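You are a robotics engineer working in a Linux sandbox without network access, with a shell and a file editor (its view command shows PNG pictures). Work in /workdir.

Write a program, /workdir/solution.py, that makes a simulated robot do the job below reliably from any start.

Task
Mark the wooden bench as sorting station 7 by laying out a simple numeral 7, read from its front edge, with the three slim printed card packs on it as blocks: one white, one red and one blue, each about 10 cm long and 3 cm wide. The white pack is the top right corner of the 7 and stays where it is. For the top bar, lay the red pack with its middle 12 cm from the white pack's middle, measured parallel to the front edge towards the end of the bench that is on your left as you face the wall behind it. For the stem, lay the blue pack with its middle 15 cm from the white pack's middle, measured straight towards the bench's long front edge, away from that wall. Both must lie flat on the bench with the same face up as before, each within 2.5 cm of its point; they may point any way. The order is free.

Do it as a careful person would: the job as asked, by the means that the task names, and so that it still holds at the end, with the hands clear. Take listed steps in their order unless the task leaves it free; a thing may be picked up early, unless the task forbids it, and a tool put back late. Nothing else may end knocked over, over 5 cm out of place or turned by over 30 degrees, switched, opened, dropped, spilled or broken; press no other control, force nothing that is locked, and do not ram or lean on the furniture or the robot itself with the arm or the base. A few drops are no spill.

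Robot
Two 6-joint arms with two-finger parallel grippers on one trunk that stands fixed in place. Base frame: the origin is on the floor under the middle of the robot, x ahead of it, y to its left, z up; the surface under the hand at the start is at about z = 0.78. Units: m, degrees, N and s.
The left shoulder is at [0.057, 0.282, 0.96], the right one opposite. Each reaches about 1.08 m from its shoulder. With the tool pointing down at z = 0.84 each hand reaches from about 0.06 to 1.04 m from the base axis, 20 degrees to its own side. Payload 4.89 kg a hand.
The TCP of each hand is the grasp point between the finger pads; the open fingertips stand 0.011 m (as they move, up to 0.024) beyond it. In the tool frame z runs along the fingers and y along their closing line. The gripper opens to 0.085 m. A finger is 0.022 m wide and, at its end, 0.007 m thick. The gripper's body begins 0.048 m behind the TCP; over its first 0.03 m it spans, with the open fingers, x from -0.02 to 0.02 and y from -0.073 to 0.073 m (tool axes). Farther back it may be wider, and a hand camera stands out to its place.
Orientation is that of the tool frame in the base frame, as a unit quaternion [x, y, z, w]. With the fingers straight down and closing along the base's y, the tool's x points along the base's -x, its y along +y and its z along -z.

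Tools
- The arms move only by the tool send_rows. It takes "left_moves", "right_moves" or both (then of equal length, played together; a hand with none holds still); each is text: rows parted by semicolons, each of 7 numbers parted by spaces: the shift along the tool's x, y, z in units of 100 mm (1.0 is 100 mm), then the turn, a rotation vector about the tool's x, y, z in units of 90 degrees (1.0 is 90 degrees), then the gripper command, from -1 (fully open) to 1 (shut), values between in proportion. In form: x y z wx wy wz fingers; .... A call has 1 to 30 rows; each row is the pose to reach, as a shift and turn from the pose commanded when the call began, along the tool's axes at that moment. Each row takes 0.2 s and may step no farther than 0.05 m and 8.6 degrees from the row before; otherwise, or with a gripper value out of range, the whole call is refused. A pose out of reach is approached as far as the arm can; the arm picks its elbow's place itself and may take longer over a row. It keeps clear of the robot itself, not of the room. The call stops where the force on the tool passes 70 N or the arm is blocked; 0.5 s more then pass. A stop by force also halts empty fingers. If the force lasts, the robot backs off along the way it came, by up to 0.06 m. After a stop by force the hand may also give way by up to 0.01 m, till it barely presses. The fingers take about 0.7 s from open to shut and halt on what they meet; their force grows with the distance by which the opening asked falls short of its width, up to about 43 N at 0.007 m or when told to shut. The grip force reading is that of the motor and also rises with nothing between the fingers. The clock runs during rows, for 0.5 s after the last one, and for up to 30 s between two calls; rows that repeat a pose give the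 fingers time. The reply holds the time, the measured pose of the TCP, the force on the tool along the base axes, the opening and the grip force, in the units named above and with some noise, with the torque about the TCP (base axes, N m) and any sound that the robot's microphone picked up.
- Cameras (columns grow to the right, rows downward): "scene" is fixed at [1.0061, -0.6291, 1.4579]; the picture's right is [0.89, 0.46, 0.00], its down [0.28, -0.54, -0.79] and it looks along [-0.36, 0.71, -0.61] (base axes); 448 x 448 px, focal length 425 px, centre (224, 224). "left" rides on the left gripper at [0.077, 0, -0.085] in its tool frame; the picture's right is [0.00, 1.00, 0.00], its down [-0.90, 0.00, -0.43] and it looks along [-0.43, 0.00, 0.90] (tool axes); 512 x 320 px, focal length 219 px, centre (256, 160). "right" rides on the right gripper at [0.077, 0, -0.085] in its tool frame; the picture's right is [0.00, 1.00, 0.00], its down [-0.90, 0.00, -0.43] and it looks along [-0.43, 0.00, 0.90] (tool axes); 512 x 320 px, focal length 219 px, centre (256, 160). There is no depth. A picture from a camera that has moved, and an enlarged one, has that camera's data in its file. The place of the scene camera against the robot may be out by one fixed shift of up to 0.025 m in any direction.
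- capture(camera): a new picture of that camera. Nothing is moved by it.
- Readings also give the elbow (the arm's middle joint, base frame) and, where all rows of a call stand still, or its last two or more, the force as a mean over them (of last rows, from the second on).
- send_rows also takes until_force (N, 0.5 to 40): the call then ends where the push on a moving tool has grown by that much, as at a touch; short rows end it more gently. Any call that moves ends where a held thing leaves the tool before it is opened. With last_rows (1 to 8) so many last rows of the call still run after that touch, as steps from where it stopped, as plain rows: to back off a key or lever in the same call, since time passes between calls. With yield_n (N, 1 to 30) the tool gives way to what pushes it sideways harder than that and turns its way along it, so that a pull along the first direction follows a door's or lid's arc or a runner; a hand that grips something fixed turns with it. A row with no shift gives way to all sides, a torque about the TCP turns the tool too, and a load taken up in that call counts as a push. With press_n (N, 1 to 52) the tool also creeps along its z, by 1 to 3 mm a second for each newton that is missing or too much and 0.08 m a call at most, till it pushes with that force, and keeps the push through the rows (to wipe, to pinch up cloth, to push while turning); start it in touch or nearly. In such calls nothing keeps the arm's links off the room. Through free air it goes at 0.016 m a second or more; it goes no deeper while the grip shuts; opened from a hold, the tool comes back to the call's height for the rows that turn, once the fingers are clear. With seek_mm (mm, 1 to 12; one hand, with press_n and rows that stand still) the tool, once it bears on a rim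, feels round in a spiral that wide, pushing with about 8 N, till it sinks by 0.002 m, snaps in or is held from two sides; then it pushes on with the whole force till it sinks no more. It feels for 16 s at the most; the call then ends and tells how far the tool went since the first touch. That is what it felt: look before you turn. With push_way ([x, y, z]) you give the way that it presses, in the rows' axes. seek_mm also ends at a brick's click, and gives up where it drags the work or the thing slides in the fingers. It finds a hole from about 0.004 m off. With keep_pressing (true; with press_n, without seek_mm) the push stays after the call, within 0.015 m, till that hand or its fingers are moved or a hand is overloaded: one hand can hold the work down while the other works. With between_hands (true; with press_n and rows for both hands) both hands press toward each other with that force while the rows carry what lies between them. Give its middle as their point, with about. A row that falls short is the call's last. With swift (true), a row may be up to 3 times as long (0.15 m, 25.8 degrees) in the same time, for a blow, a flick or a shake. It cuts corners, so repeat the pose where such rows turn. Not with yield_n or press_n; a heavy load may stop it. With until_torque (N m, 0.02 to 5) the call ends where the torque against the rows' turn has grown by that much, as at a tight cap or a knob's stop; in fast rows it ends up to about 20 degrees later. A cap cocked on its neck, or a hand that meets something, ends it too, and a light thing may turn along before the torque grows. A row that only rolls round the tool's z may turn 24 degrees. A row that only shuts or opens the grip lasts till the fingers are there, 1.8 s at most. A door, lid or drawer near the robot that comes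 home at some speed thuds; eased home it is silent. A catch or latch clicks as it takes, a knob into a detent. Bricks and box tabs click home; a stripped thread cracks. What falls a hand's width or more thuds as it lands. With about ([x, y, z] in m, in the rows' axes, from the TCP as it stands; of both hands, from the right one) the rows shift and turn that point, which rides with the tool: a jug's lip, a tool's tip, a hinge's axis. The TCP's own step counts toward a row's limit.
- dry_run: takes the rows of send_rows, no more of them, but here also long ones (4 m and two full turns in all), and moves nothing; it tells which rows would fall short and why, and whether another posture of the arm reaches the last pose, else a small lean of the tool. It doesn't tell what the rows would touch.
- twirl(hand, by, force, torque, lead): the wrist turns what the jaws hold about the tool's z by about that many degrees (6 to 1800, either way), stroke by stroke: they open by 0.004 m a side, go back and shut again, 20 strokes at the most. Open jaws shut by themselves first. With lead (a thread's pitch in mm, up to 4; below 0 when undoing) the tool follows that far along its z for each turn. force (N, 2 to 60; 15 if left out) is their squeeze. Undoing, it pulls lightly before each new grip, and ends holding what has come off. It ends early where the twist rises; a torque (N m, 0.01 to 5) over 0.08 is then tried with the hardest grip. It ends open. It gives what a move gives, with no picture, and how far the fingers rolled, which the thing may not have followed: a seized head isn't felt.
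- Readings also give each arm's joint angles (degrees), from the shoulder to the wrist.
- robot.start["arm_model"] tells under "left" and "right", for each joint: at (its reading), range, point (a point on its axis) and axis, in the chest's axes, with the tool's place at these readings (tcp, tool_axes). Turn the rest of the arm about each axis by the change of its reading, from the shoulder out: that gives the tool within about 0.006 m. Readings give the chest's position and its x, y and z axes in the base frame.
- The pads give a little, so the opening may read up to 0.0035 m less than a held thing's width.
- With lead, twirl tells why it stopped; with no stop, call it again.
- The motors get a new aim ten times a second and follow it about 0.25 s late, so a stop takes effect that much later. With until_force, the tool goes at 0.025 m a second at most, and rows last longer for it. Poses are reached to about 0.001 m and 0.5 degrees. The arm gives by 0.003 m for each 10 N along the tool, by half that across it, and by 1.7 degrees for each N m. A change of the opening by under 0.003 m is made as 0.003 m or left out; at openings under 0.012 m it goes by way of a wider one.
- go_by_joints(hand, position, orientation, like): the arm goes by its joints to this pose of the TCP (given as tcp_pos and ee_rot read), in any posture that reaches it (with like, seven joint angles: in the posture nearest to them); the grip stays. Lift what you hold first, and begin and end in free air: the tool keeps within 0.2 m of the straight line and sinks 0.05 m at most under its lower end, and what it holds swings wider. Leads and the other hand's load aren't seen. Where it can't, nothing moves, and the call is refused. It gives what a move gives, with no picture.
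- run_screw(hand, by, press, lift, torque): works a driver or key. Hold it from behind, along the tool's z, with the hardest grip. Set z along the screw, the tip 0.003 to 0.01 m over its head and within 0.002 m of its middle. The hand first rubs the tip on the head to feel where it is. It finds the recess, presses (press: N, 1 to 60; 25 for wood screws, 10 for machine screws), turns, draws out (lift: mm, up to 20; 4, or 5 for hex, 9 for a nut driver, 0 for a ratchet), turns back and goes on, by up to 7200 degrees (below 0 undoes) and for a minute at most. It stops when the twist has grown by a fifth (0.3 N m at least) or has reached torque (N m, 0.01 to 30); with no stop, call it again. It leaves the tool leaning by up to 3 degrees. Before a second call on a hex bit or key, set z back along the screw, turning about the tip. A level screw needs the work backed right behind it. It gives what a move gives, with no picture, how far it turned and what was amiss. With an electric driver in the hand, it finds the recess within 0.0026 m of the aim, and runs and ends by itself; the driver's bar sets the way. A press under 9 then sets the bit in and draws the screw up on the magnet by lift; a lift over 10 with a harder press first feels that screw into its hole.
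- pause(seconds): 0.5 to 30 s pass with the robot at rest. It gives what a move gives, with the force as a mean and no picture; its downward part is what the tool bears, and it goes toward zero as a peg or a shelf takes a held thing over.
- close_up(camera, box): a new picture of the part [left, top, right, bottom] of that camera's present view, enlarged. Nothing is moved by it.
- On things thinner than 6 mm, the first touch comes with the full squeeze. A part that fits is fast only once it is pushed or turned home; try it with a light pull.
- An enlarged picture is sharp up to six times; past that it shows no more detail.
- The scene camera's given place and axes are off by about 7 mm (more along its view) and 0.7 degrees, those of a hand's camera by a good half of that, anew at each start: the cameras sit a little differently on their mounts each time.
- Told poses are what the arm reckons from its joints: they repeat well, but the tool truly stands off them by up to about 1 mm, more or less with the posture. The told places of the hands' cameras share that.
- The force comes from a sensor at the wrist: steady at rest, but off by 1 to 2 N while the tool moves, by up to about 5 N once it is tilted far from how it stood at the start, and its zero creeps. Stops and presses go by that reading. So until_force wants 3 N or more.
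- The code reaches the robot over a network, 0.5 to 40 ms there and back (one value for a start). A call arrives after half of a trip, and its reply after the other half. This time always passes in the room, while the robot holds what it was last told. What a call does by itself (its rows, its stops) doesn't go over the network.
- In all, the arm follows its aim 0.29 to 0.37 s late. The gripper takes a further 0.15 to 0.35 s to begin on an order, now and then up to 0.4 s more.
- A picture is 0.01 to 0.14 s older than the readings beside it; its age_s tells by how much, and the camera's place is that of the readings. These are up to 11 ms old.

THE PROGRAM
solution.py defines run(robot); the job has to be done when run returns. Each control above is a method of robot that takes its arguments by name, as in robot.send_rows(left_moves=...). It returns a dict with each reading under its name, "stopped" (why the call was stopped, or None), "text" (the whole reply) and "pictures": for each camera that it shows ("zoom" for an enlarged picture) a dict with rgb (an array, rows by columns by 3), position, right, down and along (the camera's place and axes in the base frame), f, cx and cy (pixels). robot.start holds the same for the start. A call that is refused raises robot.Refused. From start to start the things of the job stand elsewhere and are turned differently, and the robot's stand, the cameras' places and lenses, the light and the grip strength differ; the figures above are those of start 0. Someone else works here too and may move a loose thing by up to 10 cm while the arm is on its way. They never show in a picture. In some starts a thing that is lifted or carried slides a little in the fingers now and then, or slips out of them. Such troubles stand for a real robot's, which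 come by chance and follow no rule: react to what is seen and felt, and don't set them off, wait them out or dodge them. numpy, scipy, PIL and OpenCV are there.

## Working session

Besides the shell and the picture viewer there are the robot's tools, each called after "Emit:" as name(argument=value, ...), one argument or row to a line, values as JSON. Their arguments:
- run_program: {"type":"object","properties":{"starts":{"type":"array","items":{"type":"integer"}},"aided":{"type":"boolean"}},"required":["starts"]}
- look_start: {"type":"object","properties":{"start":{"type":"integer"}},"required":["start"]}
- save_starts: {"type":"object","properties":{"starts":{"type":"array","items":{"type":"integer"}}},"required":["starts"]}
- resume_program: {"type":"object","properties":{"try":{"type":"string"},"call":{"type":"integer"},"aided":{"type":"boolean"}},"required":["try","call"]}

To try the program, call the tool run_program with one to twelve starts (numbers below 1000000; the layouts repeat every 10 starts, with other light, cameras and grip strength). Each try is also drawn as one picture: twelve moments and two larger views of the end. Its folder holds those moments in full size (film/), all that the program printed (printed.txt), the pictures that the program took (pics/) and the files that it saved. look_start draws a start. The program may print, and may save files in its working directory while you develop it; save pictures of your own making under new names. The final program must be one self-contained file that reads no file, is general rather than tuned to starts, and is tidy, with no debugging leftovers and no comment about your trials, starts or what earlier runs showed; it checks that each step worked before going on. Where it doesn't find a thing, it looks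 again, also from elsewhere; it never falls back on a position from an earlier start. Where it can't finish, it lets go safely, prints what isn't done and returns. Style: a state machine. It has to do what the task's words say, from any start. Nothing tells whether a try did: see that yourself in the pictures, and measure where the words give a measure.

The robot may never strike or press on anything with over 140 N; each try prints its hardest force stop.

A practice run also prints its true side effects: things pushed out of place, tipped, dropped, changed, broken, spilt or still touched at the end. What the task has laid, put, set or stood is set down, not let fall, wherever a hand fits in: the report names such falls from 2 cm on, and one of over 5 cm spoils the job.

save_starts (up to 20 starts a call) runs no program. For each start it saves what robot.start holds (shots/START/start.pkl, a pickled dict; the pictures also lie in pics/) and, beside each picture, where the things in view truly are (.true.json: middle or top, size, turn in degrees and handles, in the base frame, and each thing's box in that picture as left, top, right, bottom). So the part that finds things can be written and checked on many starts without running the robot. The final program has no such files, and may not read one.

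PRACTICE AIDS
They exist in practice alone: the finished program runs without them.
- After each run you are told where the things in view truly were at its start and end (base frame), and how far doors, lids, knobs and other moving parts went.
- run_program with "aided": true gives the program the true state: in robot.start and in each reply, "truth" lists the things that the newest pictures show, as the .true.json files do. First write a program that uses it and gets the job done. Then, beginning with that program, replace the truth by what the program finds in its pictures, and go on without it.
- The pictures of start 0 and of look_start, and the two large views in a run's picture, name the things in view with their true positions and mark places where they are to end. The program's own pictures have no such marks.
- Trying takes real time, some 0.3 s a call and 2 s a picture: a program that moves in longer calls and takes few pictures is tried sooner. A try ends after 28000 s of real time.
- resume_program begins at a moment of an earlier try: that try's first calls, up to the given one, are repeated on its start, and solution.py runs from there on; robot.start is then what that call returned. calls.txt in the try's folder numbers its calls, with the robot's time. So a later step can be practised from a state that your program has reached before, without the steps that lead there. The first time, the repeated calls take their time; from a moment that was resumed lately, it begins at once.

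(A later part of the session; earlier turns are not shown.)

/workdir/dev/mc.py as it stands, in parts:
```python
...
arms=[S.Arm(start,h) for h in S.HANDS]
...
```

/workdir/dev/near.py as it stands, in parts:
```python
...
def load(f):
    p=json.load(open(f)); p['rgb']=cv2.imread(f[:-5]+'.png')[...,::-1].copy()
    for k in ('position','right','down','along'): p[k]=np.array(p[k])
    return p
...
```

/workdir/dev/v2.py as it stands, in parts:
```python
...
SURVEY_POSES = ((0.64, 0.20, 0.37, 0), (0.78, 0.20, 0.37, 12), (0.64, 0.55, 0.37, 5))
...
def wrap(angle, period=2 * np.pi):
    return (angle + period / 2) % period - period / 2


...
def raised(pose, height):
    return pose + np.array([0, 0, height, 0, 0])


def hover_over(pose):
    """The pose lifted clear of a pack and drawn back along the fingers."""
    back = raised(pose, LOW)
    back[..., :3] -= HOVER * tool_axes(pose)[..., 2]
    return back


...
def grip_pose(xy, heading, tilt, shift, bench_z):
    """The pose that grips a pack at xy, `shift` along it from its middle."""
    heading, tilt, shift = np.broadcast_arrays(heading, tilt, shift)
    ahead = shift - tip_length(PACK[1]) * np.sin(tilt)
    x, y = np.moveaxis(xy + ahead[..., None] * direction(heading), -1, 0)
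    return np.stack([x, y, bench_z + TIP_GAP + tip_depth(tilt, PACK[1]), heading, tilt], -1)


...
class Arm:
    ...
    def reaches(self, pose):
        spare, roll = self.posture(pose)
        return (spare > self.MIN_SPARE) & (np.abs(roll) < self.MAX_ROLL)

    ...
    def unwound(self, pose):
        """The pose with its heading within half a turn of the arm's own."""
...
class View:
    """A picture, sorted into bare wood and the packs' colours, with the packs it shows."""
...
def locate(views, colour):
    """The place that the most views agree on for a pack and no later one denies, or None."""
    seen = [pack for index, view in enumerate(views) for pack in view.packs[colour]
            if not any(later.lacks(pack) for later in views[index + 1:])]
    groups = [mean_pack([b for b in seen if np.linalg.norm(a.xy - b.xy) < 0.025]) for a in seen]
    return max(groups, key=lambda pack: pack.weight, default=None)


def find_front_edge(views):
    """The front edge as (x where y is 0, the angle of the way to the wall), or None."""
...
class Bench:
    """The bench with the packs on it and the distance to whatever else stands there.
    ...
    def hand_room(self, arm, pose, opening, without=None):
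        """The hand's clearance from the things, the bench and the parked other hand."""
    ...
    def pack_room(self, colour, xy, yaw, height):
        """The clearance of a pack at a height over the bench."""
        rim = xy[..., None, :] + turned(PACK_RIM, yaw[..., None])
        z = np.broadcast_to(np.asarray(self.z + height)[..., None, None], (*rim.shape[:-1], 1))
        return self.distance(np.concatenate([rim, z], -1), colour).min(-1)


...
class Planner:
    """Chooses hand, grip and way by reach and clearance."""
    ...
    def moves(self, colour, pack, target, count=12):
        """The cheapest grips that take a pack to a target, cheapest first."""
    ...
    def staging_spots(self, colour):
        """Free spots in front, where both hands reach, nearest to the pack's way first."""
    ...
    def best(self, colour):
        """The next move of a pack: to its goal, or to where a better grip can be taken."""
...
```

Emit:
run_program(
  starts=[20,21,22,23,24,25,26,27,28,29],
)

```text
start 20: the program ran to its end; ended at 75 s after 56 calls; force stops 0; side effects: none; picture: runs/006_start20/film.png
truly, at the start (base frame, m): pack of hair pins middle [0.96, 0.337, 0.788], turned -160.0 degrees; sorting bench middle [0.965, 0.1, 0.39], turned 180.0 degrees; pack of cotton buds middle [0.661, -0.2, 0.788], turned -110.0 degrees; pack of emery boards middle [0.854, -0.09, 0.788], turned -90.0 degrees; rubber stamp middle [0.9, -0.42, 0.819], turned -90.0 degrees
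truly, at the end (base frame, m): pack of hair pins middle [0.856, 0.029, 0.788], turned 165.0 degrees; sorting bench middle [0.965, 0.1, 0.39], turned 180.0 degrees; pack of cotton buds middle [0.709, -0.091, 0.788], turned -120.0 degrees; pack of emery boards middle [0.854, -0.09, 0.788], turned -90.0 degrees
truly, parts that move: flip lid turns from 0 (shut) to 165 (open) degrees: 0 at the start, 0 to 0 on the way, 0 at the end
[   0.0 s] survey
    {'white': ([0.8571, -0.0918], -89.1), 'red': ([0.9614, 0.3371], 20.5), 'blue': ([0.6636, -0.2024], 70.1)} [0.5664 0.0033]
[   6.5 s] choose
    red left cost 0.5 shift 0.000 tilt 10 head 20 -> -15 [0.857 0.028]
[   6.5 s] approach
    confirm 0.0005 0.0009 0.2
[  10.5 s] descend
    confirm 0.0004 0.0007 0.2
    felt 0.7803
    confirm 0.0001 0.0006 0.2
[  16.5 s] grasp
    grip 0.0301 31.6
[  18.8 s] carry
[  23.8 s] set_down
    down -0.0004
[  27.6 s] release
[  28.6 s] back_out
[  30.6 s] withdraw
[  33.6 s] survey
    {'white': ([0.8569, -0.0916], -89.1), 'red': ([0.8584, 0.0269], -13.9), 'blue': ([0.6636, -0.2026], 70.3)} [0.5664 0.0033]
[  41.0 s] choose
    blue right cost 0.6 shift 0.000 tilt 0 head 70 -> 60 [ 0.707 -0.092]
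[  41.0 s] approach
    confirm 0.0050 0.0022 0.3
[  45.2 s] descend
    confirm 0.0061 0.0028 0.0
    felt 0.7803
    confirm 0.0064 0.0028 0.0
[  51.3 s] grasp
    grip 0.0304 32.2
[  53.6 s] carry
[  57.0 s] set_down
    down 0.0001
[  60.8 s] release
[  62.5 s] back_out
[  64.5 s] withdraw
[  67.5 s] survey
    {'white': ([0.8568, -0.0917], -89.4), 'red': ([0.8586, 0.0265], -14.1), 'blue': ([0.7112, -0.0924], 60.4)} [0.5664 0.0033]
[  74.7 s] choose
[  74.7 s] cross_check
    cross red [0.0048]
    cross blue [0.0059]
[  74.7 s] report
Done: the red pack lies 3 mm from its point.
Done: the blue pack lies 4 mm from its point.

start 21: the program ran to its end; ended at 77 s after 56 calls; force stops 0; side effects: none; picture: runs/006_start21/film.png
truly, at the start (base frame, m): pack of hair pins middle [0.995, 0.374, 0.788], turned -160.0 degrees; sorting bench middle [0.965, 0.05, 0.39], turned 180.0 degrees; pack of cotton buds middle [0.667, -0.24, 0.788], turned -110.0 degrees; pack of emery boards middle [0.983, 0.023, 0.788], turned -90.0 degrees
truly, at the end (base frame, m): pack of hair pins middle [0.984, 0.146, 0.788], turned 165.0 degrees; sorting bench middle [0.965, 0.05, 0.39], turned 180.0 degrees; pack of cotton buds middle [0.84, 0.022, 0.788], turned -135.0 degrees; pack of emery boards middle [0.983, 0.023, 0.788], turned -90.0 degrees; rubber stamp middle [0.9, -0.47, 0.819], turned -90.0 degrees
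truly, parts that move: flip lid turns from 0 (shut) to 165 (open) degrees: 0 at the start, 0 to 0 on the way, 0 at the end; flip lid turns from 0 (shut) to 165 (open) degrees: 0 at the start, 0 to 0 on the way, 0 at the end; flip lid turns from 0 (shut) to 165 (open) degrees: 0 at the start, 0 to 0 on the way, 0 at the end; flip lid turns from 0 (shut) to 165 (open) degrees: 0 at the start, 0 to 0 on the way, 0 at the end
[   0.0 s] survey
    {'white': ([0.991, 0.0241], -89.7), 'red': ([1.0015, 0.3761], 20.4), 'blue': ([0.6753, -0.2416], 69.8)} [0.5711 0.0056]
[   6.8 s] choose
    red left cost 1.0 shift 0.000 tilt 20 head 20 -> -15 [0.99  0.144]
[   6.8 s] approach
    confirm 0.0034 0.0010 0.2
[  10.9 s] descend
    confirm 0.0037 0.0010 0.1
    felt 0.7798
    confirm 0.0039 0.0010 0.2
[  17.2 s] grasp
    grip 0.0312 21.3
[  19.2 s] carry
[  23.6 s] set_down
    down -0.0008
[  27.7 s] release
[  29.2 s] back_out
[  31.2 s] withdraw
[  34.4 s] survey
    {'white': ([0.9918, 0.0243], -89.8), 'red': ([0.9912, 0.1475], -14.5), 'blue': ([0.6755, -0.2413], 69.6)} [0.5711 0.0056]
[  41.9 s] choose
    blue right cost 0.7 shift 0.000 tilt 5 head 70 -> 45 [0.842 0.023]
[  41.9 s] approach
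    confirm 0.0063 0.0049 0.5
[  45.9 s] descend
    confirm 0.0060 0.0045 0.5
    felt 0.7800
    confirm 0.0062 0.0043 0.4
[  51.9 s] grasp
    grip 0.0312 21.2
[  53.5 s] carry
[  58.6 s] set_down
    down -0.0002
[  62.6 s] release
[  64.2 s] back_out
[  66.2 s] withdraw
[  69.2 s] survey
    {'white': ([0.9913, 0.0242], -89.9), 'red': ([0.9907, 0.1473], -14.3), 'blue': ([0.8481, 0.0228], 44.6)} [0.5711 0.0056]
[  76.7 s] choose
[  76.7 s] cross_check
    cross red [0.0039]
    cross blue [0.0096]
[  76.7 s] report
Done: the red pack lies 3 mm from its point.
Done: the blue pack lies 7 mm from its point.

start 22: the program ran to its end; ended at 98 s after 71 calls; force stops 0; side effects: none; picture: runs/006_start22/film.png
truly, at the start (base frame, m): pack of hair pins middle [0.819, 0.343, 0.788], turned -160.0 degrees; sorting bench middle [0.965, 0.0, 0.39], turned 180.0 degrees; pack of cotton buds middle [0.796, -0.551, 0.788], turned -110.0 degrees; pack of emery boards middle [0.957, -0.106, 0.788], turned -90.0 degrees; rubber stamp middle [0.9, -0.52, 0.819], turned -90.0 degrees
truly, at the end (base frame, m): pack of hair pins middle [0.964, 0.019, 0.788], turned 165.0 degrees; sorting bench middle [0.965, 0.0, 0.39], turned 180.0 degrees; pack of cotton buds middle [0.811, -0.108, 0.788], turned -120.0 degrees; pack of emery boards middle [0.957, -0.106, 0.788], turned -90.0 degrees; rubber stamp middle [0.9, -0.52, 0.819], turned -90.0 degrees
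truly, parts that move: ink pad lid turns from 0 (shut) to 178 (open) degrees: 178 at the start, 178 to 178 on the way, 178 at the end
[   0.0 s] survey
    {'white': ([0.9645, -0.1024], -89.3), 'red': ([0.8248, 0.3385], 19.8), 'blue': ([0.8024, -0.5467], 69.9)} [ 0.5721 -0.0011]
[   8.0 s] choose
    red left cost 1.4 shift 0.000 tilt 25 head 20 -> -15 [0.965 0.018]
[   8.0 s] approach
    confirm 0.0012 0.0023 0.0
[  11.8 s] descend
    confirm 0.0442 0.0437 4.2
The red pack is not where it was.
[  13.2 s] back_out
[  15.3 s] withdraw
[  18.0 s] survey
    {'white': ([0.9649, -0.1025], -89.7), 'red': ([0.7514, 0.3648], 21.7), 'blue': ([0.8024, -0.5464], 70.0)} [ 0.5721 -0.0011]
[  25.4 s] choose
    red left cost 1.4 shift 0.000 tilt 25 head 22 -> -15 [0.965 0.017]
[  25.4 s] approach
    confirm 0.0021 0.0053 0.3
[  28.9 s] descend
    confirm 0.0011 0.0060 0.4
    felt 0.7803
    confirm 0.0005 0.0064 1.0
[  35.0 s] grasp
    grip 0.0304 31.3
[  37.1 s] carry
[  43.0 s] set_down
    down 0.0003
[  46.9 s] release
[  48.4 s] back_out
[  50.5 s] withdraw
[  53.7 s] survey
    {'white': ([0.9645, -0.1025], -89.7), 'red': ([0.9708, 0.0193], -13.8), 'blue': ([0.8023, -0.5465], 69.7)} [ 0.5721 -0.0011]
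[  61.1 s] choose
    blue right cost 0.9 shift 0.000 tilt -5 head 70 -> 60 [ 0.814 -0.102]
[  61.1 s] approach
    confirm 0.0023 0.0081 0.7
[  65.2 s] descend
    confirm 0.0018 0.0079 0.7
    felt 0.7804
    confirm 0.0021 0.0080 0.5
[  71.5 s] grasp
    grip 0.0299 30.2
[  73.8 s] carry
[  80.0 s] set_down
    down -0.0004
[  84.1 s] release
[  85.1 s] back_out
[  87.2 s] withdraw
[  90.3 s] survey
    {'white': ([0.9643, -0.1022], 89.9), 'red': ([0.971, 0.0195], -14.4), 'blue': ([0.818, -0.1058], 60.6)} [ 0.5721 -0.0011]
[  97.6 s] choose
[  97.6 s] cross_check
    cross red [0.0068]
    cross blue [0.0114]
[  97.6 s] report
Done: the red pack lies 7 mm from its point.
Done: the blue pack lies 5 mm from its point.

start 23: the program ran to its end; ended at 108 s after 78 calls; force stops 0; side effects: none; picture: runs/006_start23/film.png
truly, at the start (base frame, m): pack of hair pins middle [1.081, 0.348, 0.788], turned -160.0 degrees; sorting bench middle [0.965, 0.1, 0.39], turned 180.0 degrees; pack of cotton buds middle [0.844, -0.29, 0.788], turned -110.0 degrees; pack of emery boards middle [1.048, -0.026, 0.788], turned -90.0 degrees; rubber stamp middle [0.9, -0.42, 0.819], turned -90.0 degrees; block of goods-in forms middle [0.915, -0.56, 0.784], turned -90.0 degrees
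truly, at the end (base frame, m): pack of hair pins middle [1.051, 0.094, 0.788], turned 165.0 degrees; sorting bench middle [0.965, 0.1, 0.39], turned 180.0 degrees; pack of cotton buds middle [0.898, -0.025, 0.788], turned -150.0 degrees; pack of emery boards middle [1.048, -0.026, 0.788], turned -90.0 degrees; rubber stamp middle [0.9, -0.42, 0.819], turned -90.0 degrees
truly, parts that move: flip lid turns from 0 (shut) to 165 (open) degrees: 0 at the start, 0 to 0 on the way, 0 at the end; flip lid turns from 0 (shut) to 165 (open) degrees: 0 at the start, 0 to 0 on the way, 0 at the end; flip lid turns from 0 (shut) to 165 (open) degrees: 0 at the start, 0 to 0 on the way, 0 at the end; kitchen scale tare button slides from 0 (shut) to 2 (open) mm: -0 at the start, -0 to -0 on the way, -0 at the end; flip lid turns from 0 (shut) to 165 (open) degrees: 0 at the start, 0 to 0 on the way, 0 at the end
[   0.0 s] survey
    {'white': ([1.0471, -0.0244], -89.4), 'red': ([1.0753, 0.3491], 20.0), 'blue': ([0.8456, -0.2926], 70.5)} [0.5646 0.005 ]
[   6.8 s] choose
    red left cost 2.9 shift -0.010 tilt 35 head 20 -> -15 [1.047 0.096]
[   6.8 s] approach
    confirm 0.0025 0.0012 0.2
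[  11.4 s] descend
    confirm 0.0037 0.0012 0.5
    felt 0.7807
    confirm 0.0023 0.0016 0.5
[  17.7 s] grasp
    grip 0.0307 27.9
[  19.5 s] carry
[  24.0 s] set_down
    down 0.0009
[  27.9 s] release
[  29.0 s] back_out
[  31.1 s] withdraw
[  34.6 s] survey
    {'white': ([1.0466, -0.0246], -89.9), 'red': ([1.0459, 0.0967], -14.2), 'blue': ([0.845, -0.2922], 70.4)} [0.5646 0.005 ]
[  42.1 s] choose
    blue right cost 0.9 shift 0.000 tilt 10 head 70 -> 45 [ 0.897 -0.025]
[  42.1 s] approach
    confirm 0.0026 0.0009 0.0
[  46.3 s] descend
    confirm 0.0024 0.0005 0.3
    felt 0.7802
    confirm 0.0020 0.0006 0.2
[  52.6 s] grasp
    grip 0.0304 34.2
[  54.4 s] carry
A move was stopped: stopped in row 6 (right hand): the held thing left the tool; the commanded pose is now the measured one
The pack slipped out.
[  57.5 s] release
[  59.3 s] back_out
[  61.4 s] withdraw
[  64.5 s] survey
    {'white': ([1.0471, -0.0244], 89.8), 'red': ([1.0463, 0.0972], -14.1), 'blue': ([0.8551, -0.2494], 67.2)} [0.5646 0.005 ]
[  72.0 s] choose
    blue right cost 0.8 shift 0.000 tilt 10 head 67 -> 30 [ 0.897 -0.025]
[  72.0 s] approach
    confirm 0.0016 0.0018 0.5
[  76.1 s] descend
    confirm 0.0012 0.0015 0.4
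    felt 0.7800
    confirm 0.0014 0.0011 0.5
[  82.6 s] grasp
    grip 0.0304 22.6
[  84.6 s] carry
[  89.2 s] set_down
    down 0.0000
[  93.3 s] release
[  94.4 s] back_out
[  96.5 s] withdraw
[  99.6 s] survey
    {'white': ([1.0477, -0.0245], 89.9), 'red': ([1.0465, 0.0973], -14.1), 'blue': ([0.8973, -0.0241], 29.3)} [0.5646 0.005 ]
[ 107.2 s] choose
[ 107.2 s] cross_check
    cross red [0.0053]
    cross blue [0.0003]
[ 107.2 s] report
Done: the red pack lies 2 mm from its point.
Done: the blue pack lies 1 mm from its point.

start 24: the program ran to its end; ended at 146 s after 110 calls; force stops 0; side effects: none; picture: runs/006_start24/film.png
truly, at the start (base frame, m): pack of hair pins middle [0.83, 0.44, 0.788], turned -160.0 degrees; sorting bench middle [0.965, 0.05, 0.39], turned 180.0 degrees; pack of cotton buds middle [0.84, -0.5, 0.788], turned -110.0 degrees; pack of emery boards middle [1.074, 0.257, 0.788], turned -90.0 degrees
truly, at the end (base frame, m): pack of hair pins middle [1.075, 0.381, 0.788], turned 180.0 degrees; sorting bench middle [0.965, 0.05, 0.39], turned 180.0 degrees; pack of cotton buds middle [0.928, 0.258, 0.788], turned -135.0 degrees; pack of emery boards middle [1.074, 0.257, 0.788], turned -90.0 degrees; rubber stamp middle [0.9, -0.47, 0.819], turned -90.0 degrees
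truly, parts that move: flip lid turns from 0 (shut) to 165 (open) degrees: 0 at the start, 0 to 0 on the way, 0 at the end; ticket printer switch slides from 0 (shut) to 14 (open) mm: 0 at the start, 0 to 0 on the way, 0 at the end; price checker switch slides from 0 (shut) to 14 (open) mm: 0 at the start, 0 to 0 on the way, 0 at the end; ink pad lid turns from 0 (shut) to 178 (open) degrees: 178 at the start, 178 to 178 on the way, 178 at the end; print key slides from 0 (shut) to 4 (open) mm: -0 at the start, -0 to -0 on the way, -0 at the end
   0.0 s] survey
    {'white': ([1.0801, 0.2609], -89.6), 'red': ([0.8343, 0.4424], 20.1), 'blue': ([0.8452, -0.5033], 69.3)} [5.69e-01 1.00e-04]
[   8.6 s] choose
    red left cost 2.2 shift -0.010 tilt 30 head 20 -> 0 [1.08  0.381]
[   8.6 s] approach
    confirm 0.0001 0.0005 0.2
[  12.1 s] descend
    confirm 0.0444 0.0287 0.9
The red pack is not where it was.
[  13.6 s] back_out
[  15.7 s] withdraw
[  18.7 s] survey
    {'white': ([1.0806, 0.2608], -89.5), 'red': ([0.884, 0.4299], 20.9), 'blue': ([0.845, -0.5038], 69.9)} [5.69e-01 1.00e-04]
[  26.1 s] choose
    red left cost 2.2 shift -0.010 tilt 30 head 21 -> 0 [1.081 0.381]
[  26.1 s] approach
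    confirm 0.0002 0.0014 0.2
[  29.6 s] descend
    confirm 0.0001 0.0013 0.1
    felt 0.7804
    confirm 0.0010 0.0016 0.2
[  35.8 s] grasp
    grip 0.0313 14.3
[  36.9 s] carry
[  41.1 s] set_down
    down 0.0000
[  45.2 s] release
[  46.8 s] back_out
[  48.9 s] withdraw
[  52.5 s] survey
    {'white': ([1.0798, 0.261], -88.8), 'red': ([1.0815, 0.3854], 0.3), 'blue': ([0.8454, -0.5033], 69.3)} [5.69e-01 1.00e-04]
[  59.9 s] choose
[  59.9 s] search
    {'white': ([1.0796, 0.26], -89.1), 'red': ([1.082, 0.3845], 0.4), 'blue': ([0.8444, -0.5028], 69.9)} [5.69e-01 1.00e-04]
[  70.7 s] choose
    blue right cost 10.3 shift -0.010 tilt -10 head 70 -> 60 [0.759 0.   ]
[  70.7 s] approach
    confirm 0.0036 0.0047 0.5
[  75.2 s] descend
    confirm 0.0049 0.0051 0.3
    felt 0.7802
    confirm 0.0050 0.0051 0.1
[  81.5 s] grasp
    grip 0.0313 17.1
[  83.7 s] carry
[  91.4 s] set_down
    down 0.0059
[  94.8 s] release
[  96.5 s] back_out
[  98.5 s] withdraw
[ 101.6 s] survey
    {'white': ([1.0801, 0.2605], -89.0), 'red': ([1.0814, 0.3853], 0.9), 'blue': ([0.7637, 0.0013], 60.0)} [5.69e-01 1.00e-04]
[ 109.0 s] choose
    blue left cost 0.8 shift 0.000 tilt 5 head 60 -> 45 [0.93  0.261]
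[ 109.0 s] approach
    confirm 0.0000 0.0066 0.3
[ 114.1 s] descend
    confirm 0.0002 0.0063 0.3
    felt 0.7805
    confirm 0.0005 0.0063 0.2
[ 120.3 s] grasp
    grip 0.0313 17.9
[ 122.7 s] carry
[ 127.8 s] set_down
    down -0.0003
[ 131.6 s] release
[ 133.2 s] back_out
[ 135.3 s] withdraw
[ 138.3 s] survey
    {'white': ([1.0798, 0.2605], -89.0), 'red': ([1.0816, 0.3854], 0.7), 'blue': ([0.9342, 0.2609], 44.6)} [5.69e-01 1.00e-04]
[ 145.7 s] choose
[ 145.7 s] cross_check
    cross red [0.0048]
    cross blue [0.0059]
[ 145.7 s] report
Done: the red pack lies 5 mm from its point.
Done: the blue pack lies 4 mm from its point.

start 25: the program ran to its end; ended at 79 s after 56 calls; force stops 0; side effects: none; picture: runs/006_start25/film.png
truly, at the start (base frame, m): pack of hair pins middle [0.893, 0.418, 0.788], turned -160.0 degrees; sorting bench middle [0.965, 0.05, 0.39], turned 180.0 degrees; pack of cotton buds middle [0.729, -0.066, 0.788], turned -110.0 degrees; pack of emery boards middle [0.847, 0.202, 0.788], turned -90.0 degrees
truly, at the end (base frame, m): pack of hair pins middle [0.85, 0.314, 0.788], turned -165.0 degrees; sorting bench middle [0.965, 0.05, 0.39], turned 180.0 degrees; pack of cotton buds middle [0.704, 0.197, 0.788], turned -120.0 degrees; pack of emery boards middle [0.847, 0.202, 0.788], turned -90.0 degrees; rubber stamp middle [0.9, -0.47, 0.819], turned -90.0 degrees
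[   0.0 s] survey
    {'white': ([0.8536, 0.1959], -89.6), 'red': ([0.9001, 0.409], 19.8), 'blue': ([0.7333, -0.0691], 69.8)} [ 0.5694 -0.0031]
[   6.9 s] choose
    red left cost 0.2 shift 0.000 tilt 0 head 20 -> 15 [0.854 0.316]
[   6.9 s] approach
    confirm 0.0004 0.0043 0.2
[  10.7 s] descend
    confirm 0.0009 0.0047 0.3
    felt 0.7801
    confirm 0.0005 0.0060 1.3
[  16.9 s] grasp
    grip 0.0311 22.5
[  19.4 s] carry
[  22.9 s] set_down
    down -0.0004
[  26.9 s] release
[  28.4 s] back_out
[  30.5 s] withdraw
[  33.4 s] survey
    {'white': ([0.8532, 0.196], 89.9), 'red': ([0.8561, 0.3078], 14.3), 'blue': ([0.7333, -0.069], 70.0)} [ 0.5694 -0.0031]
[  40.9 s] choose
    blue right cost 0.5 shift 0.000 tilt 5 head 70 -> 60 [0.703 0.196]
[  40.9 s] approach
    confirm 0.0035 0.0053 0.2
[  46.1 s] descend
    confirm 0.0037 0.0048 0.1
    felt 0.7800
    confirm 0.0038 0.0049 0.1
[  52.7 s] grasp
    grip 0.0311 18.3
[  54.5 s] carry
[  59.3 s] set_down
    down -0.0000
[  63.2 s] release
[  65.0 s] back_out
[  67.0 s] withdraw
[  70.7 s] survey
    {'white': ([0.8532, 0.1962], -89.8), 'red': ([0.8564, 0.3076], 14.3), 'blue': ([0.7097, 0.1909], 59.7)} [ 0.5694 -0.0031]
[  78.2 s] choose
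[  78.2 s] cross_check
    cross red [0.0137]
    cross blue [0.0104]
[  78.2 s] report
Done: the red pack lies 9 mm from its point.
Done: the blue pack lies 9 mm from its point.

start 26: the program ran to its end; ended at 78 s after 56 calls; force stops 0; side effects: none; picture: runs/006_start26/film.png
truly, at the start (base frame, m): pack of hair pins middle [0.977, 0.289, 0.788], turned -160.0 degrees; sorting bench middle [0.965, 0.05, 0.39], turned 180.0 degrees; pack of cotton buds middle [0.773, -0.187, 0.788], turned -110.0 degrees; pack of emery boards middle [0.98, -0.001, 0.788], turned -90.0 degrees; rubber stamp middle [0.9, -0.47, 0.819], turned -90.0 degrees
truly, at the end (base frame, m): pack of hair pins middle [0.981, 0.115, 0.788], turned 165.0 degrees; sorting bench middle [0.965, 0.05, 0.39], turned 180.0 degrees; pack of cotton buds middle [0.831, -0.005, 0.788], turned -120.0 degrees; pack of emery boards middle [0.98, -0.001, 0.788], turned -90.0 degrees; rubber stamp middle [0.9, -0.47, 0.819], turned -90.0 degrees
truly, parts that move: flip lid turns from 0 (shut) to 165 (open) degrees: 0 at the start, 0 to 0 on the way, 0 at the end; flip lid turns from 0 (shut) to 165 (open) degrees: 0 at the start, 0 to 0 on the way, 0 at the end; kitchen scale tare button slides from 0 (shut) to 2 (open) mm: -0 at the start, -0 to -0 on the way, -0 at the end; flip lid turns from 0 (shut) to 165 (open) degrees: 0 at the start, 0 to 0 on the way, 0 at the end; flip lid turns from 0 (shut) to 165 (open) degrees: 0 at the start, 0 to 0 on the way, 0 at the end; flip lid turns from 0 (shut) to 165 (open) degrees: 0 at the start, 0 to 0 on the way, 0 at the end
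[   0.0 s] survey
    {'white': ([0.9811, -0.0052], -89.5), 'red': ([0.9778, 0.2866], 20.3), 'blue': ([0.7742, -0.1897], 70.8)} [0.566  0.0028]
[   6.9 s] choose
    red left cost 1.0 shift 0.000 tilt 20 head 20 -> -15 [0.981 0.115]
[   6.9 s] approach
    confirm 0.0000 0.0006 0.1
[  11.2 s] descend
    confirm 0.0003 0.0005 0.1
    felt 0.7799
    confirm 0.0011 0.0005 0.1
[  17.6 s] grasp
    grip 0.0308 27.0
[  20.0 s] carry
[  24.0 s] set_down
    down -0.0002
[  28.1 s] release
[  29.8 s] back_out
[  31.9 s] withdraw
[  35.2 s] survey
    {'white': ([0.9809, -0.0052], -89.5), 'red': ([0.9833, 0.1119], -14.3), 'blue': ([0.774, -0.1897], 70.8)} [0.566  0.0028]
[  42.8 s] choose
    blue right cost 0.7 shift 0.000 tilt 5 head 71 -> 60 [ 0.831 -0.006]
[  42.8 s] approach
    confirm 0.0040 0.0014 0.3
[  47.1 s] descend
    confirm 0.0052 0.0016 0.3
    felt 0.7795
    confirm 0.0051 0.0018 0.6
[  53.2 s] grasp
    grip 0.0308 27.3
[  55.3 s] carry
[  59.5 s] set_down
    down -0.0003
[  63.6 s] release
[  65.1 s] back_out
[  67.2 s] withdraw
[  70.3 s] survey
    {'white': ([0.9815, -0.0051], -89.6), 'red': ([0.9837, 0.1122], -14.4), 'blue': ([0.8326, -0.0077], 59.9)} [0.566  0.0028]
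[  78.0 s] choose
[  78.0 s] cross_check
    cross red [0.004]
    cross blue [0.0051]
[  78.0 s] report
Done: the red pack lies 4 mm from its point.
Done: the blue pack lies 2 mm from its point.

start 27: the program ran to its end; ended at 96 s after 71 calls; force stops 0; side effects: none; picture: runs/006_start27/film.png
truly, at the start (base frame, m): pack of hair pins middle [0.85, 0.36, 0.788], turned -160.0 degrees; sorting bench middle [0.965, 0.05, 0.39], turned 180.0 degrees; pack of cotton buds middle [0.901, -0.023, 0.788], turned -110.0 degrees; pack of emery boards middle [0.879, 0.123, 0.788], turned -90.0 degrees; rubber stamp middle [0.9, -0.47, 0.819], turned -90.0 degrees
truly, at the end (base frame, m): pack of hair pins middle [0.879, 0.241, 0.788], turned -165.0 degrees; sorting bench middle [0.965, 0.05, 0.39], turned 180.0 degrees; pack of cotton buds middle [0.732, 0.124, 0.788], turned -120.0 degrees; pack of emery boards middle [0.879, 0.123, 0.788], turned -90.0 degrees; rubber stamp middle [0.9, -0.47, 0.819], turned -90.0 degrees
truly, parts that move: flip lid turns from 0 (shut) to 165 (open) degrees: 0 at the start, 0 to 0 on the way, 0 at the end
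[   0.0 s] survey
    {'white': ([0.8798, 0.1214], -89.9), 'red': ([0.8529, 0.3593], 19.4), 'blue': ([0.9008, -0.0253], 70.6)} [ 0.567  -0.0043]
[   7.2 s] choose
    red left cost 0.2 shift 0.000 tilt 0 head 19 -> 15 [0.88  0.241]
[   7.2 s] approach
    confirm 0.0006 0.0025 0.4
[  11.0 s] descend
    confirm 0.0331 0.0374 0.2
The red pack is not where it was.
[  12.6 s] back_out
[  14.7 s] withdraw
[  17.8 s] survey
    {'white': ([0.8797, 0.1213], -90.0), 'red': ([0.8982, 0.3319], 19.0), 'blue': ([0.9004, -0.0252], 70.2)} [ 0.567  -0.0043]
[  25.3 s] choose
    red left cost 0.2 shift 0.000 tilt 0 head 19 -> 15 [0.88  0.241]
[  25.3 s] approach
    confirm 0.0007 0.0024 0.3
[  29.3 s] descend
    confirm 0.0002 0.0027 0.0
    felt 0.7794
    confirm 0.0000 0.0027 0.0
[  35.5 s] grasp
    grip 0.0313 28.2
[  37.4 s] carry
[  40.8 s] set_down
    down 0.0008
[  44.7 s] release
[  46.2 s] back_out
[  48.2 s] withdraw
[  51.1 s] survey
    {'white': ([0.8805, 0.1212], 89.9), 'red': ([0.8803, 0.2398], 15.2), 'blue': ([0.9015, -0.0256], 70.5)} [ 0.567  -0.0043]
[  58.6 s] choose
    blue right cost 0.9 shift 0.000 tilt 15 head 70 -> 60 [0.73  0.122]
[  58.6 s] approach
    confirm 0.0023 0.0025 0.2
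[  63.6 s] descend
    confirm 0.0025 0.0026 0.1
    felt 0.7790
    confirm 0.0028 0.0022 0.0
[  69.9 s] grasp
    grip 0.0305 21.9
[  71.9 s] carry
[  77.0 s] set_down
    down 0.0004
[  81.0 s] release
[  82.6 s] back_out
[  84.7 s] withdraw
[  88.0 s] survey
    {'white': ([0.8804, 0.1213], -89.3), 'red': ([0.8804, 0.2402], 15.4), 'blue': ([0.7344, 0.124], 60.0)} [ 0.567  -0.0043]
[  95.5 s] choose
[  95.5 s] cross_check
    cross red [0.0044]
    cross blue [0.0053]
[  95.5 s] report
Done: the red pack lies 1 mm from its point.
Done: the blue pack lies 4 mm from its point.

start 28: the program ran to its end; ended at 77 s after 56 calls; force stops 0; side effects: none; picture: runs/006_start28/film.png
truly, at the start (base frame, m): pack of hair pins middle [1.035, 0.238, 0.788], turned -160.0 degrees; sorting bench middle [1.015, 0.1, 0.39], turned 180.0 degrees; pack of cotton buds middle [0.781, -0.195, 0.788], turned -110.0 degrees; pack of emery boards middle [0.967, -0.082, 0.788], turned -90.0 degrees; rubber stamp middle [0.95, -0.42, 0.819], turned -90.0 degrees
truly, at the end (base frame, m): pack of hair pins middle [0.972, 0.036, 0.788], turned 165.0 degrees; sorting bench middle [1.015, 0.1, 0.39], turned 180.0 degrees; pack of cotton buds middle [0.821, -0.083, 0.788], turned -120.0 degrees; pack of emery boards middle [0.967, -0.082, 0.788], turned -90.0 degrees
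truly, parts that move: flip lid turns from 0 (shut) to 165 (open) degrees: 0 at the start, 0 to 0 on the way, 0 at the end; flip lid turns from 0 (shut) to 165 (open) degrees: 0 at the start, 0 to 0 on the way, 0 at the end; flip lid turns from 0 (shut) to 165 (open) degrees: 0 at the start, 0 to 0 on the way, 0 at the end; flip lid turns from 0 (shut) to 165 (open) degrees: 0 at the start, 0 to 0 on the way, 0 at the end; kitchen scale tare button slides from 0 (shut) to 2 (open) mm: -0 at the start, -0 to -0 on the way, -0 at the end; flip lid turns from 0 (shut) to 165 (open) degrees: 0 at the start, 0 to 0 on the way, 0 at the end
[   0.0 s] survey
    {'white': ([0.9703, -0.0836], -89.3), 'red': ([1.035, 0.2338], 21.0), 'blue': ([0.7836, -0.1977], 71.1)} [0.6133 0.0047]
[   7.0 s] choose
    red left cost 2.0 shift 0.000 tilt 30 head 21 -> -15 [0.97  0.036]
[   7.0 s] approach
    confirm 0.0003 0.0030 1.4
[  11.7 s] descend
    confirm 0.0005 0.0022 1.4
    felt 0.7796
    confirm 0.0011 0.0020 1.3
[  18.0 s] grasp
    grip 0.0316 20.7
[  20.2 s] carry
[  24.6 s] set_down
    down 0.0004
[  28.6 s] release
[  29.7 s] back_out
[  31.8 s] withdraw
[  35.1 s] survey
    {'white': ([0.9703, -0.084], -89.3), 'red': ([0.9742, 0.0295], -14.2), 'blue': ([0.7835, -0.1979], 70.9)} [0.6133 0.0047]
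[  42.6 s] choose
    blue right cost 0.6 shift 0.000 tilt 0 head 71 -> 60 [ 0.82  -0.085]
[  42.6 s] approach
    confirm 0.0053 0.0044 0.3
[  46.9 s] descend
    confirm 0.0068 0.0051 0.5
    felt 0.7801
    confirm 0.0071 0.0053 0.5
[  53.1 s] grasp
    grip 0.0313 18.8
[  55.3 s] carry
[  58.9 s] set_down
    down -0.0003
[  62.7 s] release
[  63.8 s] back_out
[  65.9 s] withdraw
[  69.0 s] survey
    {'white': ([0.9701, -0.084], -89.4), 'red': ([0.9739, 0.0296], -14.4), 'blue': ([0.8227, -0.0876], 60.4)} [0.6133 0.0047]
[  76.5 s] choose
[  76.5 s] cross_check
    cross red [0.007]
    cross blue [0.0047]
[  76.5 s] report
Done: the red pack lies 8 mm from its point.
Done: the blue pack lies 4 mm from its point.

start 29: the program ran to its end; ended at 81 s after 56 calls; force stops 0; side effects: none; picture: runs/006_start29/film.png
truly, at the start (base frame, m): pack of hair pins middle [1.084, 0.52, 0.788], turned -160.0 degrees; sorting bench middle [0.965, 0.1, 0.39], turned 180.0 degrees; pack of cotton buds middle [0.93, -0.216, 0.788], turned -110.0 degrees; pack of emery boards middle [0.917, 0.162, 0.788], turned -90.0 degrees
truly, at the end (base frame, m): pack of hair pins middle [0.92, 0.278, 0.788], turned 180.0 degrees; sorting bench middle [0.965, 0.1, 0.39], turned 180.0 degrees; pack of cotton buds middle [0.772, 0.164, 0.788], turned -120.0 degrees; pack of emery boards middle [0.917, 0.162, 0.788], turned -90.0 degrees; rubber stamp middle [0.9, -0.42, 0.819], turned -90.0 degrees
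truly, parts that move: kitchen scale tare button slides from 0 (shut) to 2 (open) mm: -0 at the start, -0 to -0 on the way, -0 at the end; flip lid turns from 0 (shut) to 165 (open) degrees: 0 at the start, 0 to 0 on the way, 0 at the end; flip lid turns from 0 (shut) to 165 (open) degrees: 0 at the start, 0 to 0 on the way, 0 at the end; flip lid turns from 0 (shut) to 165 (open) degrees: 0 at the start, 0 to 0 on the way, -0 at the end; flip lid turns from 0 (shut) to 165 (open) degrees: -0 at the start, -0 to -0 on the way, -0 at the end; flip lid turns from 0 (shut) to 165 (open) degrees: -0 at the start, -0 to -0 on the way, -0 at the end; flip lid turns from 0 (shut) to 165 (open) degrees: -0 at the start, -0 to -0 on the way, -0 at the end
[   0.0 s] survey
    {'white': ([0.9183, 0.1577], -89.4), 'red': ([1.0827, 0.5179], 19.8), 'blue': ([0.9323, -0.2237], 70.2)} [0.5654 0.0029]
[   6.8 s] choose
    red left cost 2.7 shift -0.010 tilt 35 head 20 -> 0 [0.918 0.278]
[   6.8 s] approach
    confirm 0.0014 0.0018 0.0
[  12.3 s] descend
    confirm 0.0009 0.0026 0.2
    felt 0.7798
    confirm 0.0002 0.0022 0.9
[  19.6 s] grasp
    grip 0.0314 29.8
[  22.0 s] carry
[  26.9 s] set_down
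    down -0.0002
[  30.7 s] release
[  31.7 s] back_out
[  33.8 s] withdraw
[  36.7 s] survey
    {'white': ([0.9184, 0.1577], -89.3), 'red': ([0.9205, 0.2738], -0.6), 'blue': ([0.9324, -0.2236], 70.1)} [0.5654 0.0029]
[  44.1 s] choose
    blue right cost 0.7 shift 0.000 tilt 10 head 70 -> 60 [0.768 0.157]
[  44.1 s] approach
    confirm 0.0085 0.0014 0.3
[  48.4 s] descend
    confirm 0.0081 0.0021 0.4
    felt 0.7800
    confirm 0.0082 0.0021 0.5
[  54.5 s] grasp
    grip 0.0314 29.8
[  56.5 s] carry
[  62.4 s] set_down
    down 0.0002
[  66.3 s] release
[  67.3 s] back_out
[  69.4 s] withdraw
[  72.9 s] survey
    {'white': ([0.9179, 0.1578], -89.7), 'red': ([0.92, 0.2738], -0.2), 'blue': ([0.7724, 0.1598], 60.3)} [0.5654 0.0029]
[  80.3 s] choose
[  80.3 s] cross_check
    cross red [0.0082]
    cross blue [0.0062 0.7634]
[  80.3 s] report
Done: the red pack lies 5 mm from its point.
Done: the blue pack lies 5 mm from its point.
```

```bash
cd /workdir && cat dev/near.py; ls runs/006_start24/pics | grep png | tr '\n' ' '; grep -n capture runs/006_start24/calls.txt | head -70
```

```text
import sys, glob, json, numpy as np, cv2
def load(f):
    p=json.load(open(f)); p['rgb']=cv2.imread(f[:-5]+'.png')[...,::-1].copy()
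    for k in ('position','right','down','along'): p[k]=np.array(p[k])
    return p
if __name__=='__main__':
    ims=[]
    for f in sorted(glob.glob(sys.argv[1]+'/pics/*.json')):
        p=load(f)
        if p['position'][2]<1.03 and p['rgb'].shape[0]==320:
            im=p['rgb'][40:,96:416].copy(); cv2.putText(im,f.split('/')[-1][:5]+' z%.3f'%p['position'][2],(3,14),0,0.5,(255,255,0),1); ims.append(cv2.resize(im,(256,224)))
    a,b=(int(sys.argv[2]),int(sys.argv[3])) if len(sys.argv)>2 else (0,30)
    ims=ims[a:b]
    while len(ims)%6: ims.append(0*ims[0])
    cv2.imwrite('dev/a.png',np.vstack([np.hstack(ims[i:i+6]) for i in range(0,len(ims),6)])[...,::-1])
000_left.png 000_right.png 000_scene.png 002_left.png 003_right.png 006_left.png 007_right.png 009_left.png 010_right.png 013_left.png 015_left.png 020_left.png 021_right.png 023_left.png 024_right.png 027_left.png 028_right.png 030_left.png 033_left.png 036_left.png 048_left.png 049_right.png 051_left.png 052_right.png 055_left.png 056_right.png 058_left.png 059_right.png 061_left.png 062_right.png 065_left.png 066_right.png 068_left.png 069_right.png 071_left.png 072_right.png 075_right.png 077_right.png 081_right.png 094_left.png 095_right.png 097_left.png 098_right.png 101_left.png 102_right.png 104_left.png 107_left.png 110_left.png 122_left.png 123_right.png 125_left.png 126_right.png 128_left.png 129_right.png 130_scene.png 2:2 3.9 s capture
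3:3 4.0 s capture
5:5 5.7 s capture
6:6 5.7 s capture
8:8 8.7 s capture
9:9 8.7 s capture
11:11 12.1 s capture
13:13 13.6 s capture
17:17 21.4 s capture
18:18 21.4 s capture
20:20 23.1 s capture
21:21 23.2 s capture
23:23 26.1 s capture
24:24 26.2 s capture
26:26 29.6 s capture
28:28 31.2 s capture
31:31 35.8 s capture
40:40 55.2 s capture
41:41 55.2 s capture
43:43 56.9 s capture
44:44 57.0 s capture
46:46 59.9 s capture
47:47 60.0 s capture
49:49 62.3 s capture
50:50 62.4 s capture
52:52 64.7 s capture
53:53 64.7 s capture
55:55 66.6 s capture
56:56 66.7 s capture
58:58 68.4 s capture
59:59 68.4 s capture
61:61 70.7 s capture
62:62 70.8 s capture
64:64 75.2 s capture
66:66 76.7 s capture
69:69 81.5 s capture
79:79 104.3 s capture
80:80 104.3 s capture
82:82 106.0 s capture
83:83 106.1 s capture
85:85 109.0 s capture
86:86 109.1 s capture
88:88 114.2 s capture
90:90 115.6 s capture
93:93 120.4 s capture
102:102 141.0 s capture
103:103 141.1 s capture
105:105 142.8 s capture
106:106 142.8 s capture
108:108 145.8 s capture
109:109 145.8 s capture
110:110 146.1 s capture
```

View /workdir/runs/006_start24/film.png

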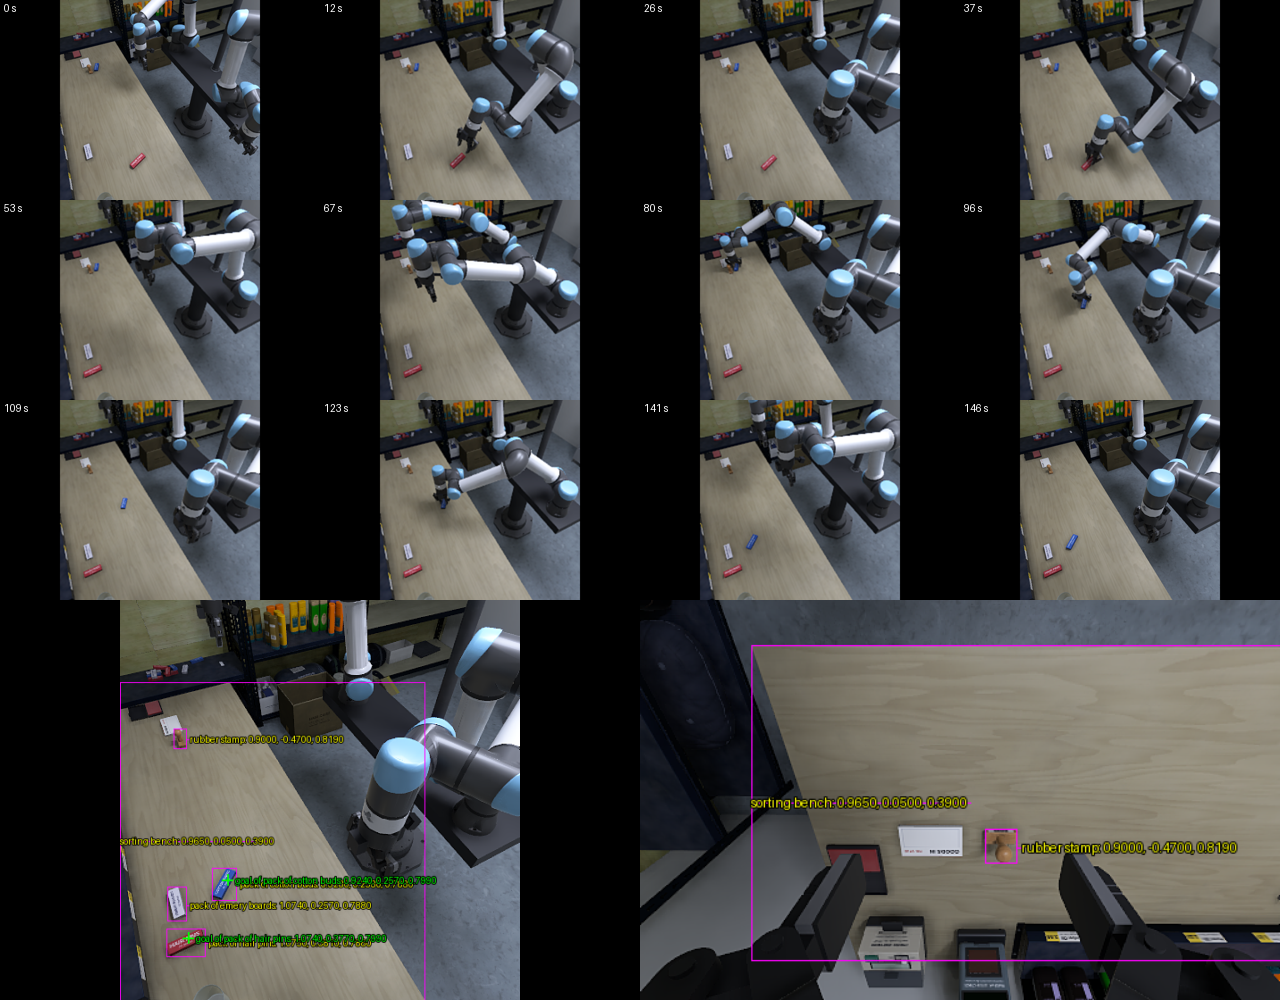

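```bash
cd /workdir && python3 - <<'EOF'
import cv2, numpy as np
d='runs/006_start24/pics/'
ims=[cv2.imread(d+f+'.png') for f in ('056_right','059_right','075_right','077_right','081_right','062_right')]
cv2.imwrite('dev/a.png',np.vstack([np.hstack(ims[:3]),np.hstack(ims[3:])]))
EOF
```

```text
(no output)
```

View /workdir/dev/a.png

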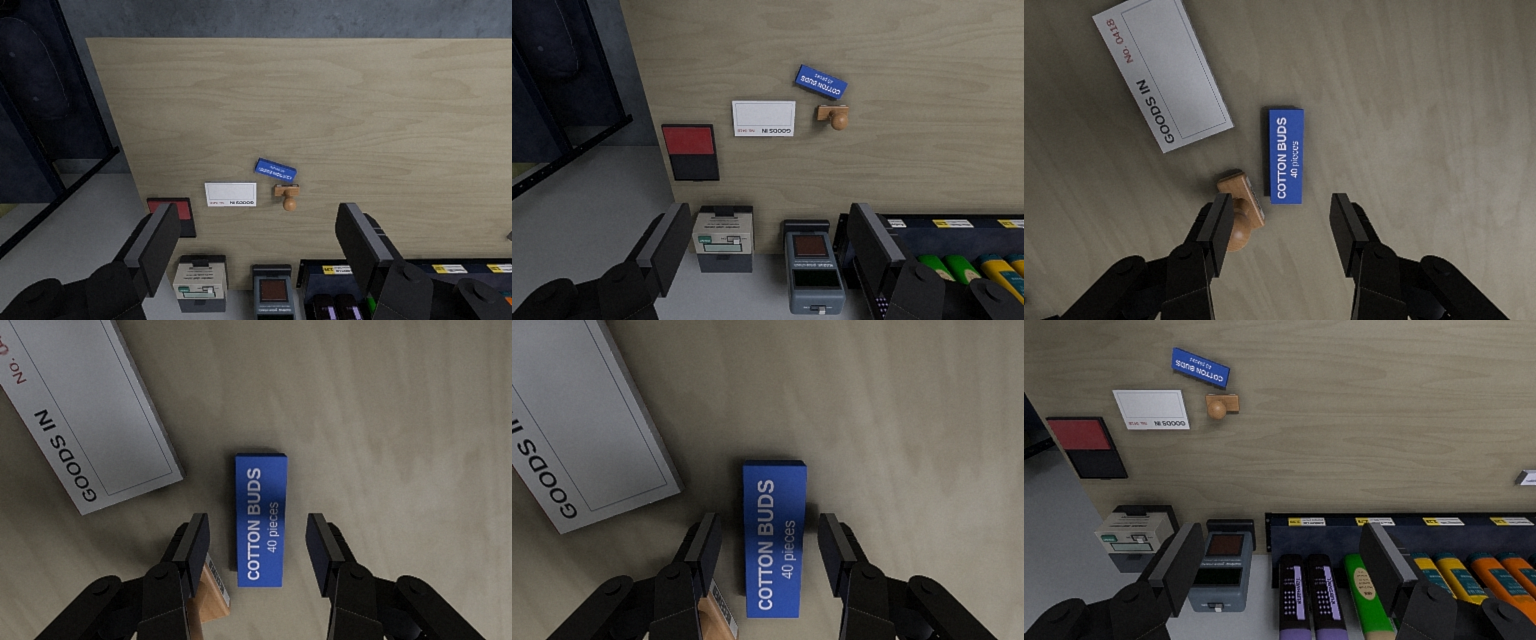

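```bash
cd /workdir && cat > dev/tight.py <<'EOF'
import sys; sys.path.insert(0,'dev')
from mc import *
def surveys(run):
    fs=[f for f in sorted(glob.glob(f'runs/{run}/pics/*.json')) if '/000_' not in f and 'scene' not in f]
    ps=[load(f) for f in fs]; i=0
    def at(p,spot): return abs(abs(p['position'][1])-spot[1])<0.02 and p['position'][2]>1.15 and p['position'][0]<0.6
    while i+6<=len(ps):
        if at(ps[i],S.SURVEY_POSES[0]) and at(ps[i+1],S.SURVEY_POSES[0]) and at(ps[i+5],S.SURVEY_POSES[2]):
            yield fs[i],ps[i:i+6]; i+=6
        else: i+=1
if __name__=='__main__':
  for run in sys.argv[1:]:
    for f,ps in surveys(run):
        views=[S.View(p,0.78) for p in ps]
        packs={c:S.locate(views,c) for c in S.COLOURS}
        if packs['blue'].xy[1]>-0.45: continue
        b=S.Bench(views,packs,S.find_front_edge(views),0.78); pl=S.Planner(arms,b); p=packs['blue']; arm=arms[1]
        out=[]
        for op in (0.056,0.048,0.044):
            tilt,shift=(g.ravel() for g in np.meshgrid(pl.TILTS,np.linspace(-0.03,0.03,13)))
            pick=arm.unwound(S.grip_pose(p.xy,S.wrap(p.yaw,np.pi),tilt,shift,0.78)); hover=S.hover_over(pick)
            way=np.stack([pick,S.raised(pick,S.CARRY),(S.raised(pick,S.LOW)+hover)/2,hover],-2)
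            room=np.where(arm.reaches(way).all(-1),b.hand_room(arm,way,op,'blue').min(-1),-1); i=room.argmax()
            out.append('%.3f: %.4f (t%.0f s%.3f)'%(op,room[i],np.degrees(tilt[i]),shift[i]))
        m=pl.best('blue'); spot=pl.staging_spots('blue')[0]
        print(f[5:-10],out,'lifted room %.4f'%b.pack_room('blue',p.xy,np.array(p.yaw),S.CARRY),'moves',len(pl.moves('blue',p,spot)),m and round(m.cost,1))
EOF
python3 dev/tight.py 003_start4 004_start4 005_start14 006_start24
```

```text
003_start4/pics/002 ['0.056: 0.0030 (t0 s0.000)', '0.048: 0.0032 (t-5 s-0.005)', '0.044: 0.0033 (t-15 s-0.020)'] lifted room 0.0152 moves 24 12.8
003_start4/pics/027 ['0.056: 0.0030 (t0 s0.000)', '0.048: 0.0032 (t-15 s-0.020)', '0.044: 0.0033 (t-15 s-0.020)'] lifted room 0.0128 moves 24 12.8
003_start4/pics/057 ['0.056: 0.0072 (t-5 s-0.005)', '0.048: 0.0079 (t-5 s-0.005)', '0.044: 0.0079 (t-5 s-0.005)'] lifted room 0.0154 moves 24 11.4
003_start4/pics/087 ['0.056: 0.0030 (t0 s0.000)', '0.048: 0.0032 (t-15 s-0.020)', '0.044: 0.0033 (t-15 s-0.020)'] lifted room 0.0155 moves 24 12.8
004_start4/pics/002 ['0.056: 0.0030 (t0 s0.000)', '0.048: 0.0032 (t-15 s-0.020)', '0.044: 0.0033 (t-15 s-0.020)'] lifted room 0.0127 moves 24 12.8
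004_start4/pics/032 ['0.056: 0.0030 (t0 s0.000)', '0.048: 0.0032 (t-15 s-0.020)', '0.044: 0.0033 (t-15 s-0.020)'] lifted room 0.0154 moves 24 12.8
005_start14/pics/002 ['0.056: 0.0031 (t5 s0.005)', '0.048: 0.0031 (t5 s0.005)', '0.044: 0.0031 (t5 s0.005)'] lifted room 0.0089 moves 12 12.4
005_start14/pics/029 ['0.056: 0.0060 (t-5 s-0.005)', '0.048: 0.0062 (t-5 s-0.005)', '0.044: 0.0062 (t-5 s-0.005)'] lifted room 0.0102 moves 24 11.8
006_start24/pics/002 ['0.056: 0.0006 (t-15 s-0.020)', '0.048: 0.0001 (t-15 s-0.020)', '0.044: 0.0002 (t45 s-0.030)'] lifted room 0.0130 moves 0 None
006_start24/pics/020 ['0.056: 0.0032 (t-10 s-0.010)', '0.048: 0.0034 (t-5 s-0.005)', '0.044: 0.0036 (t-20 s-0.025)'] lifted room 0.0136 moves 24 12.8
006_start24/pics/048 ['0.056: 0.0032 (t-10 s-0.010)', '0.048: 0.0033 (t-5 s-0.005)', '0.044: 0.0035 (t-5 s-0.005)'] lifted room 0.0127 moves 24 12.8
```

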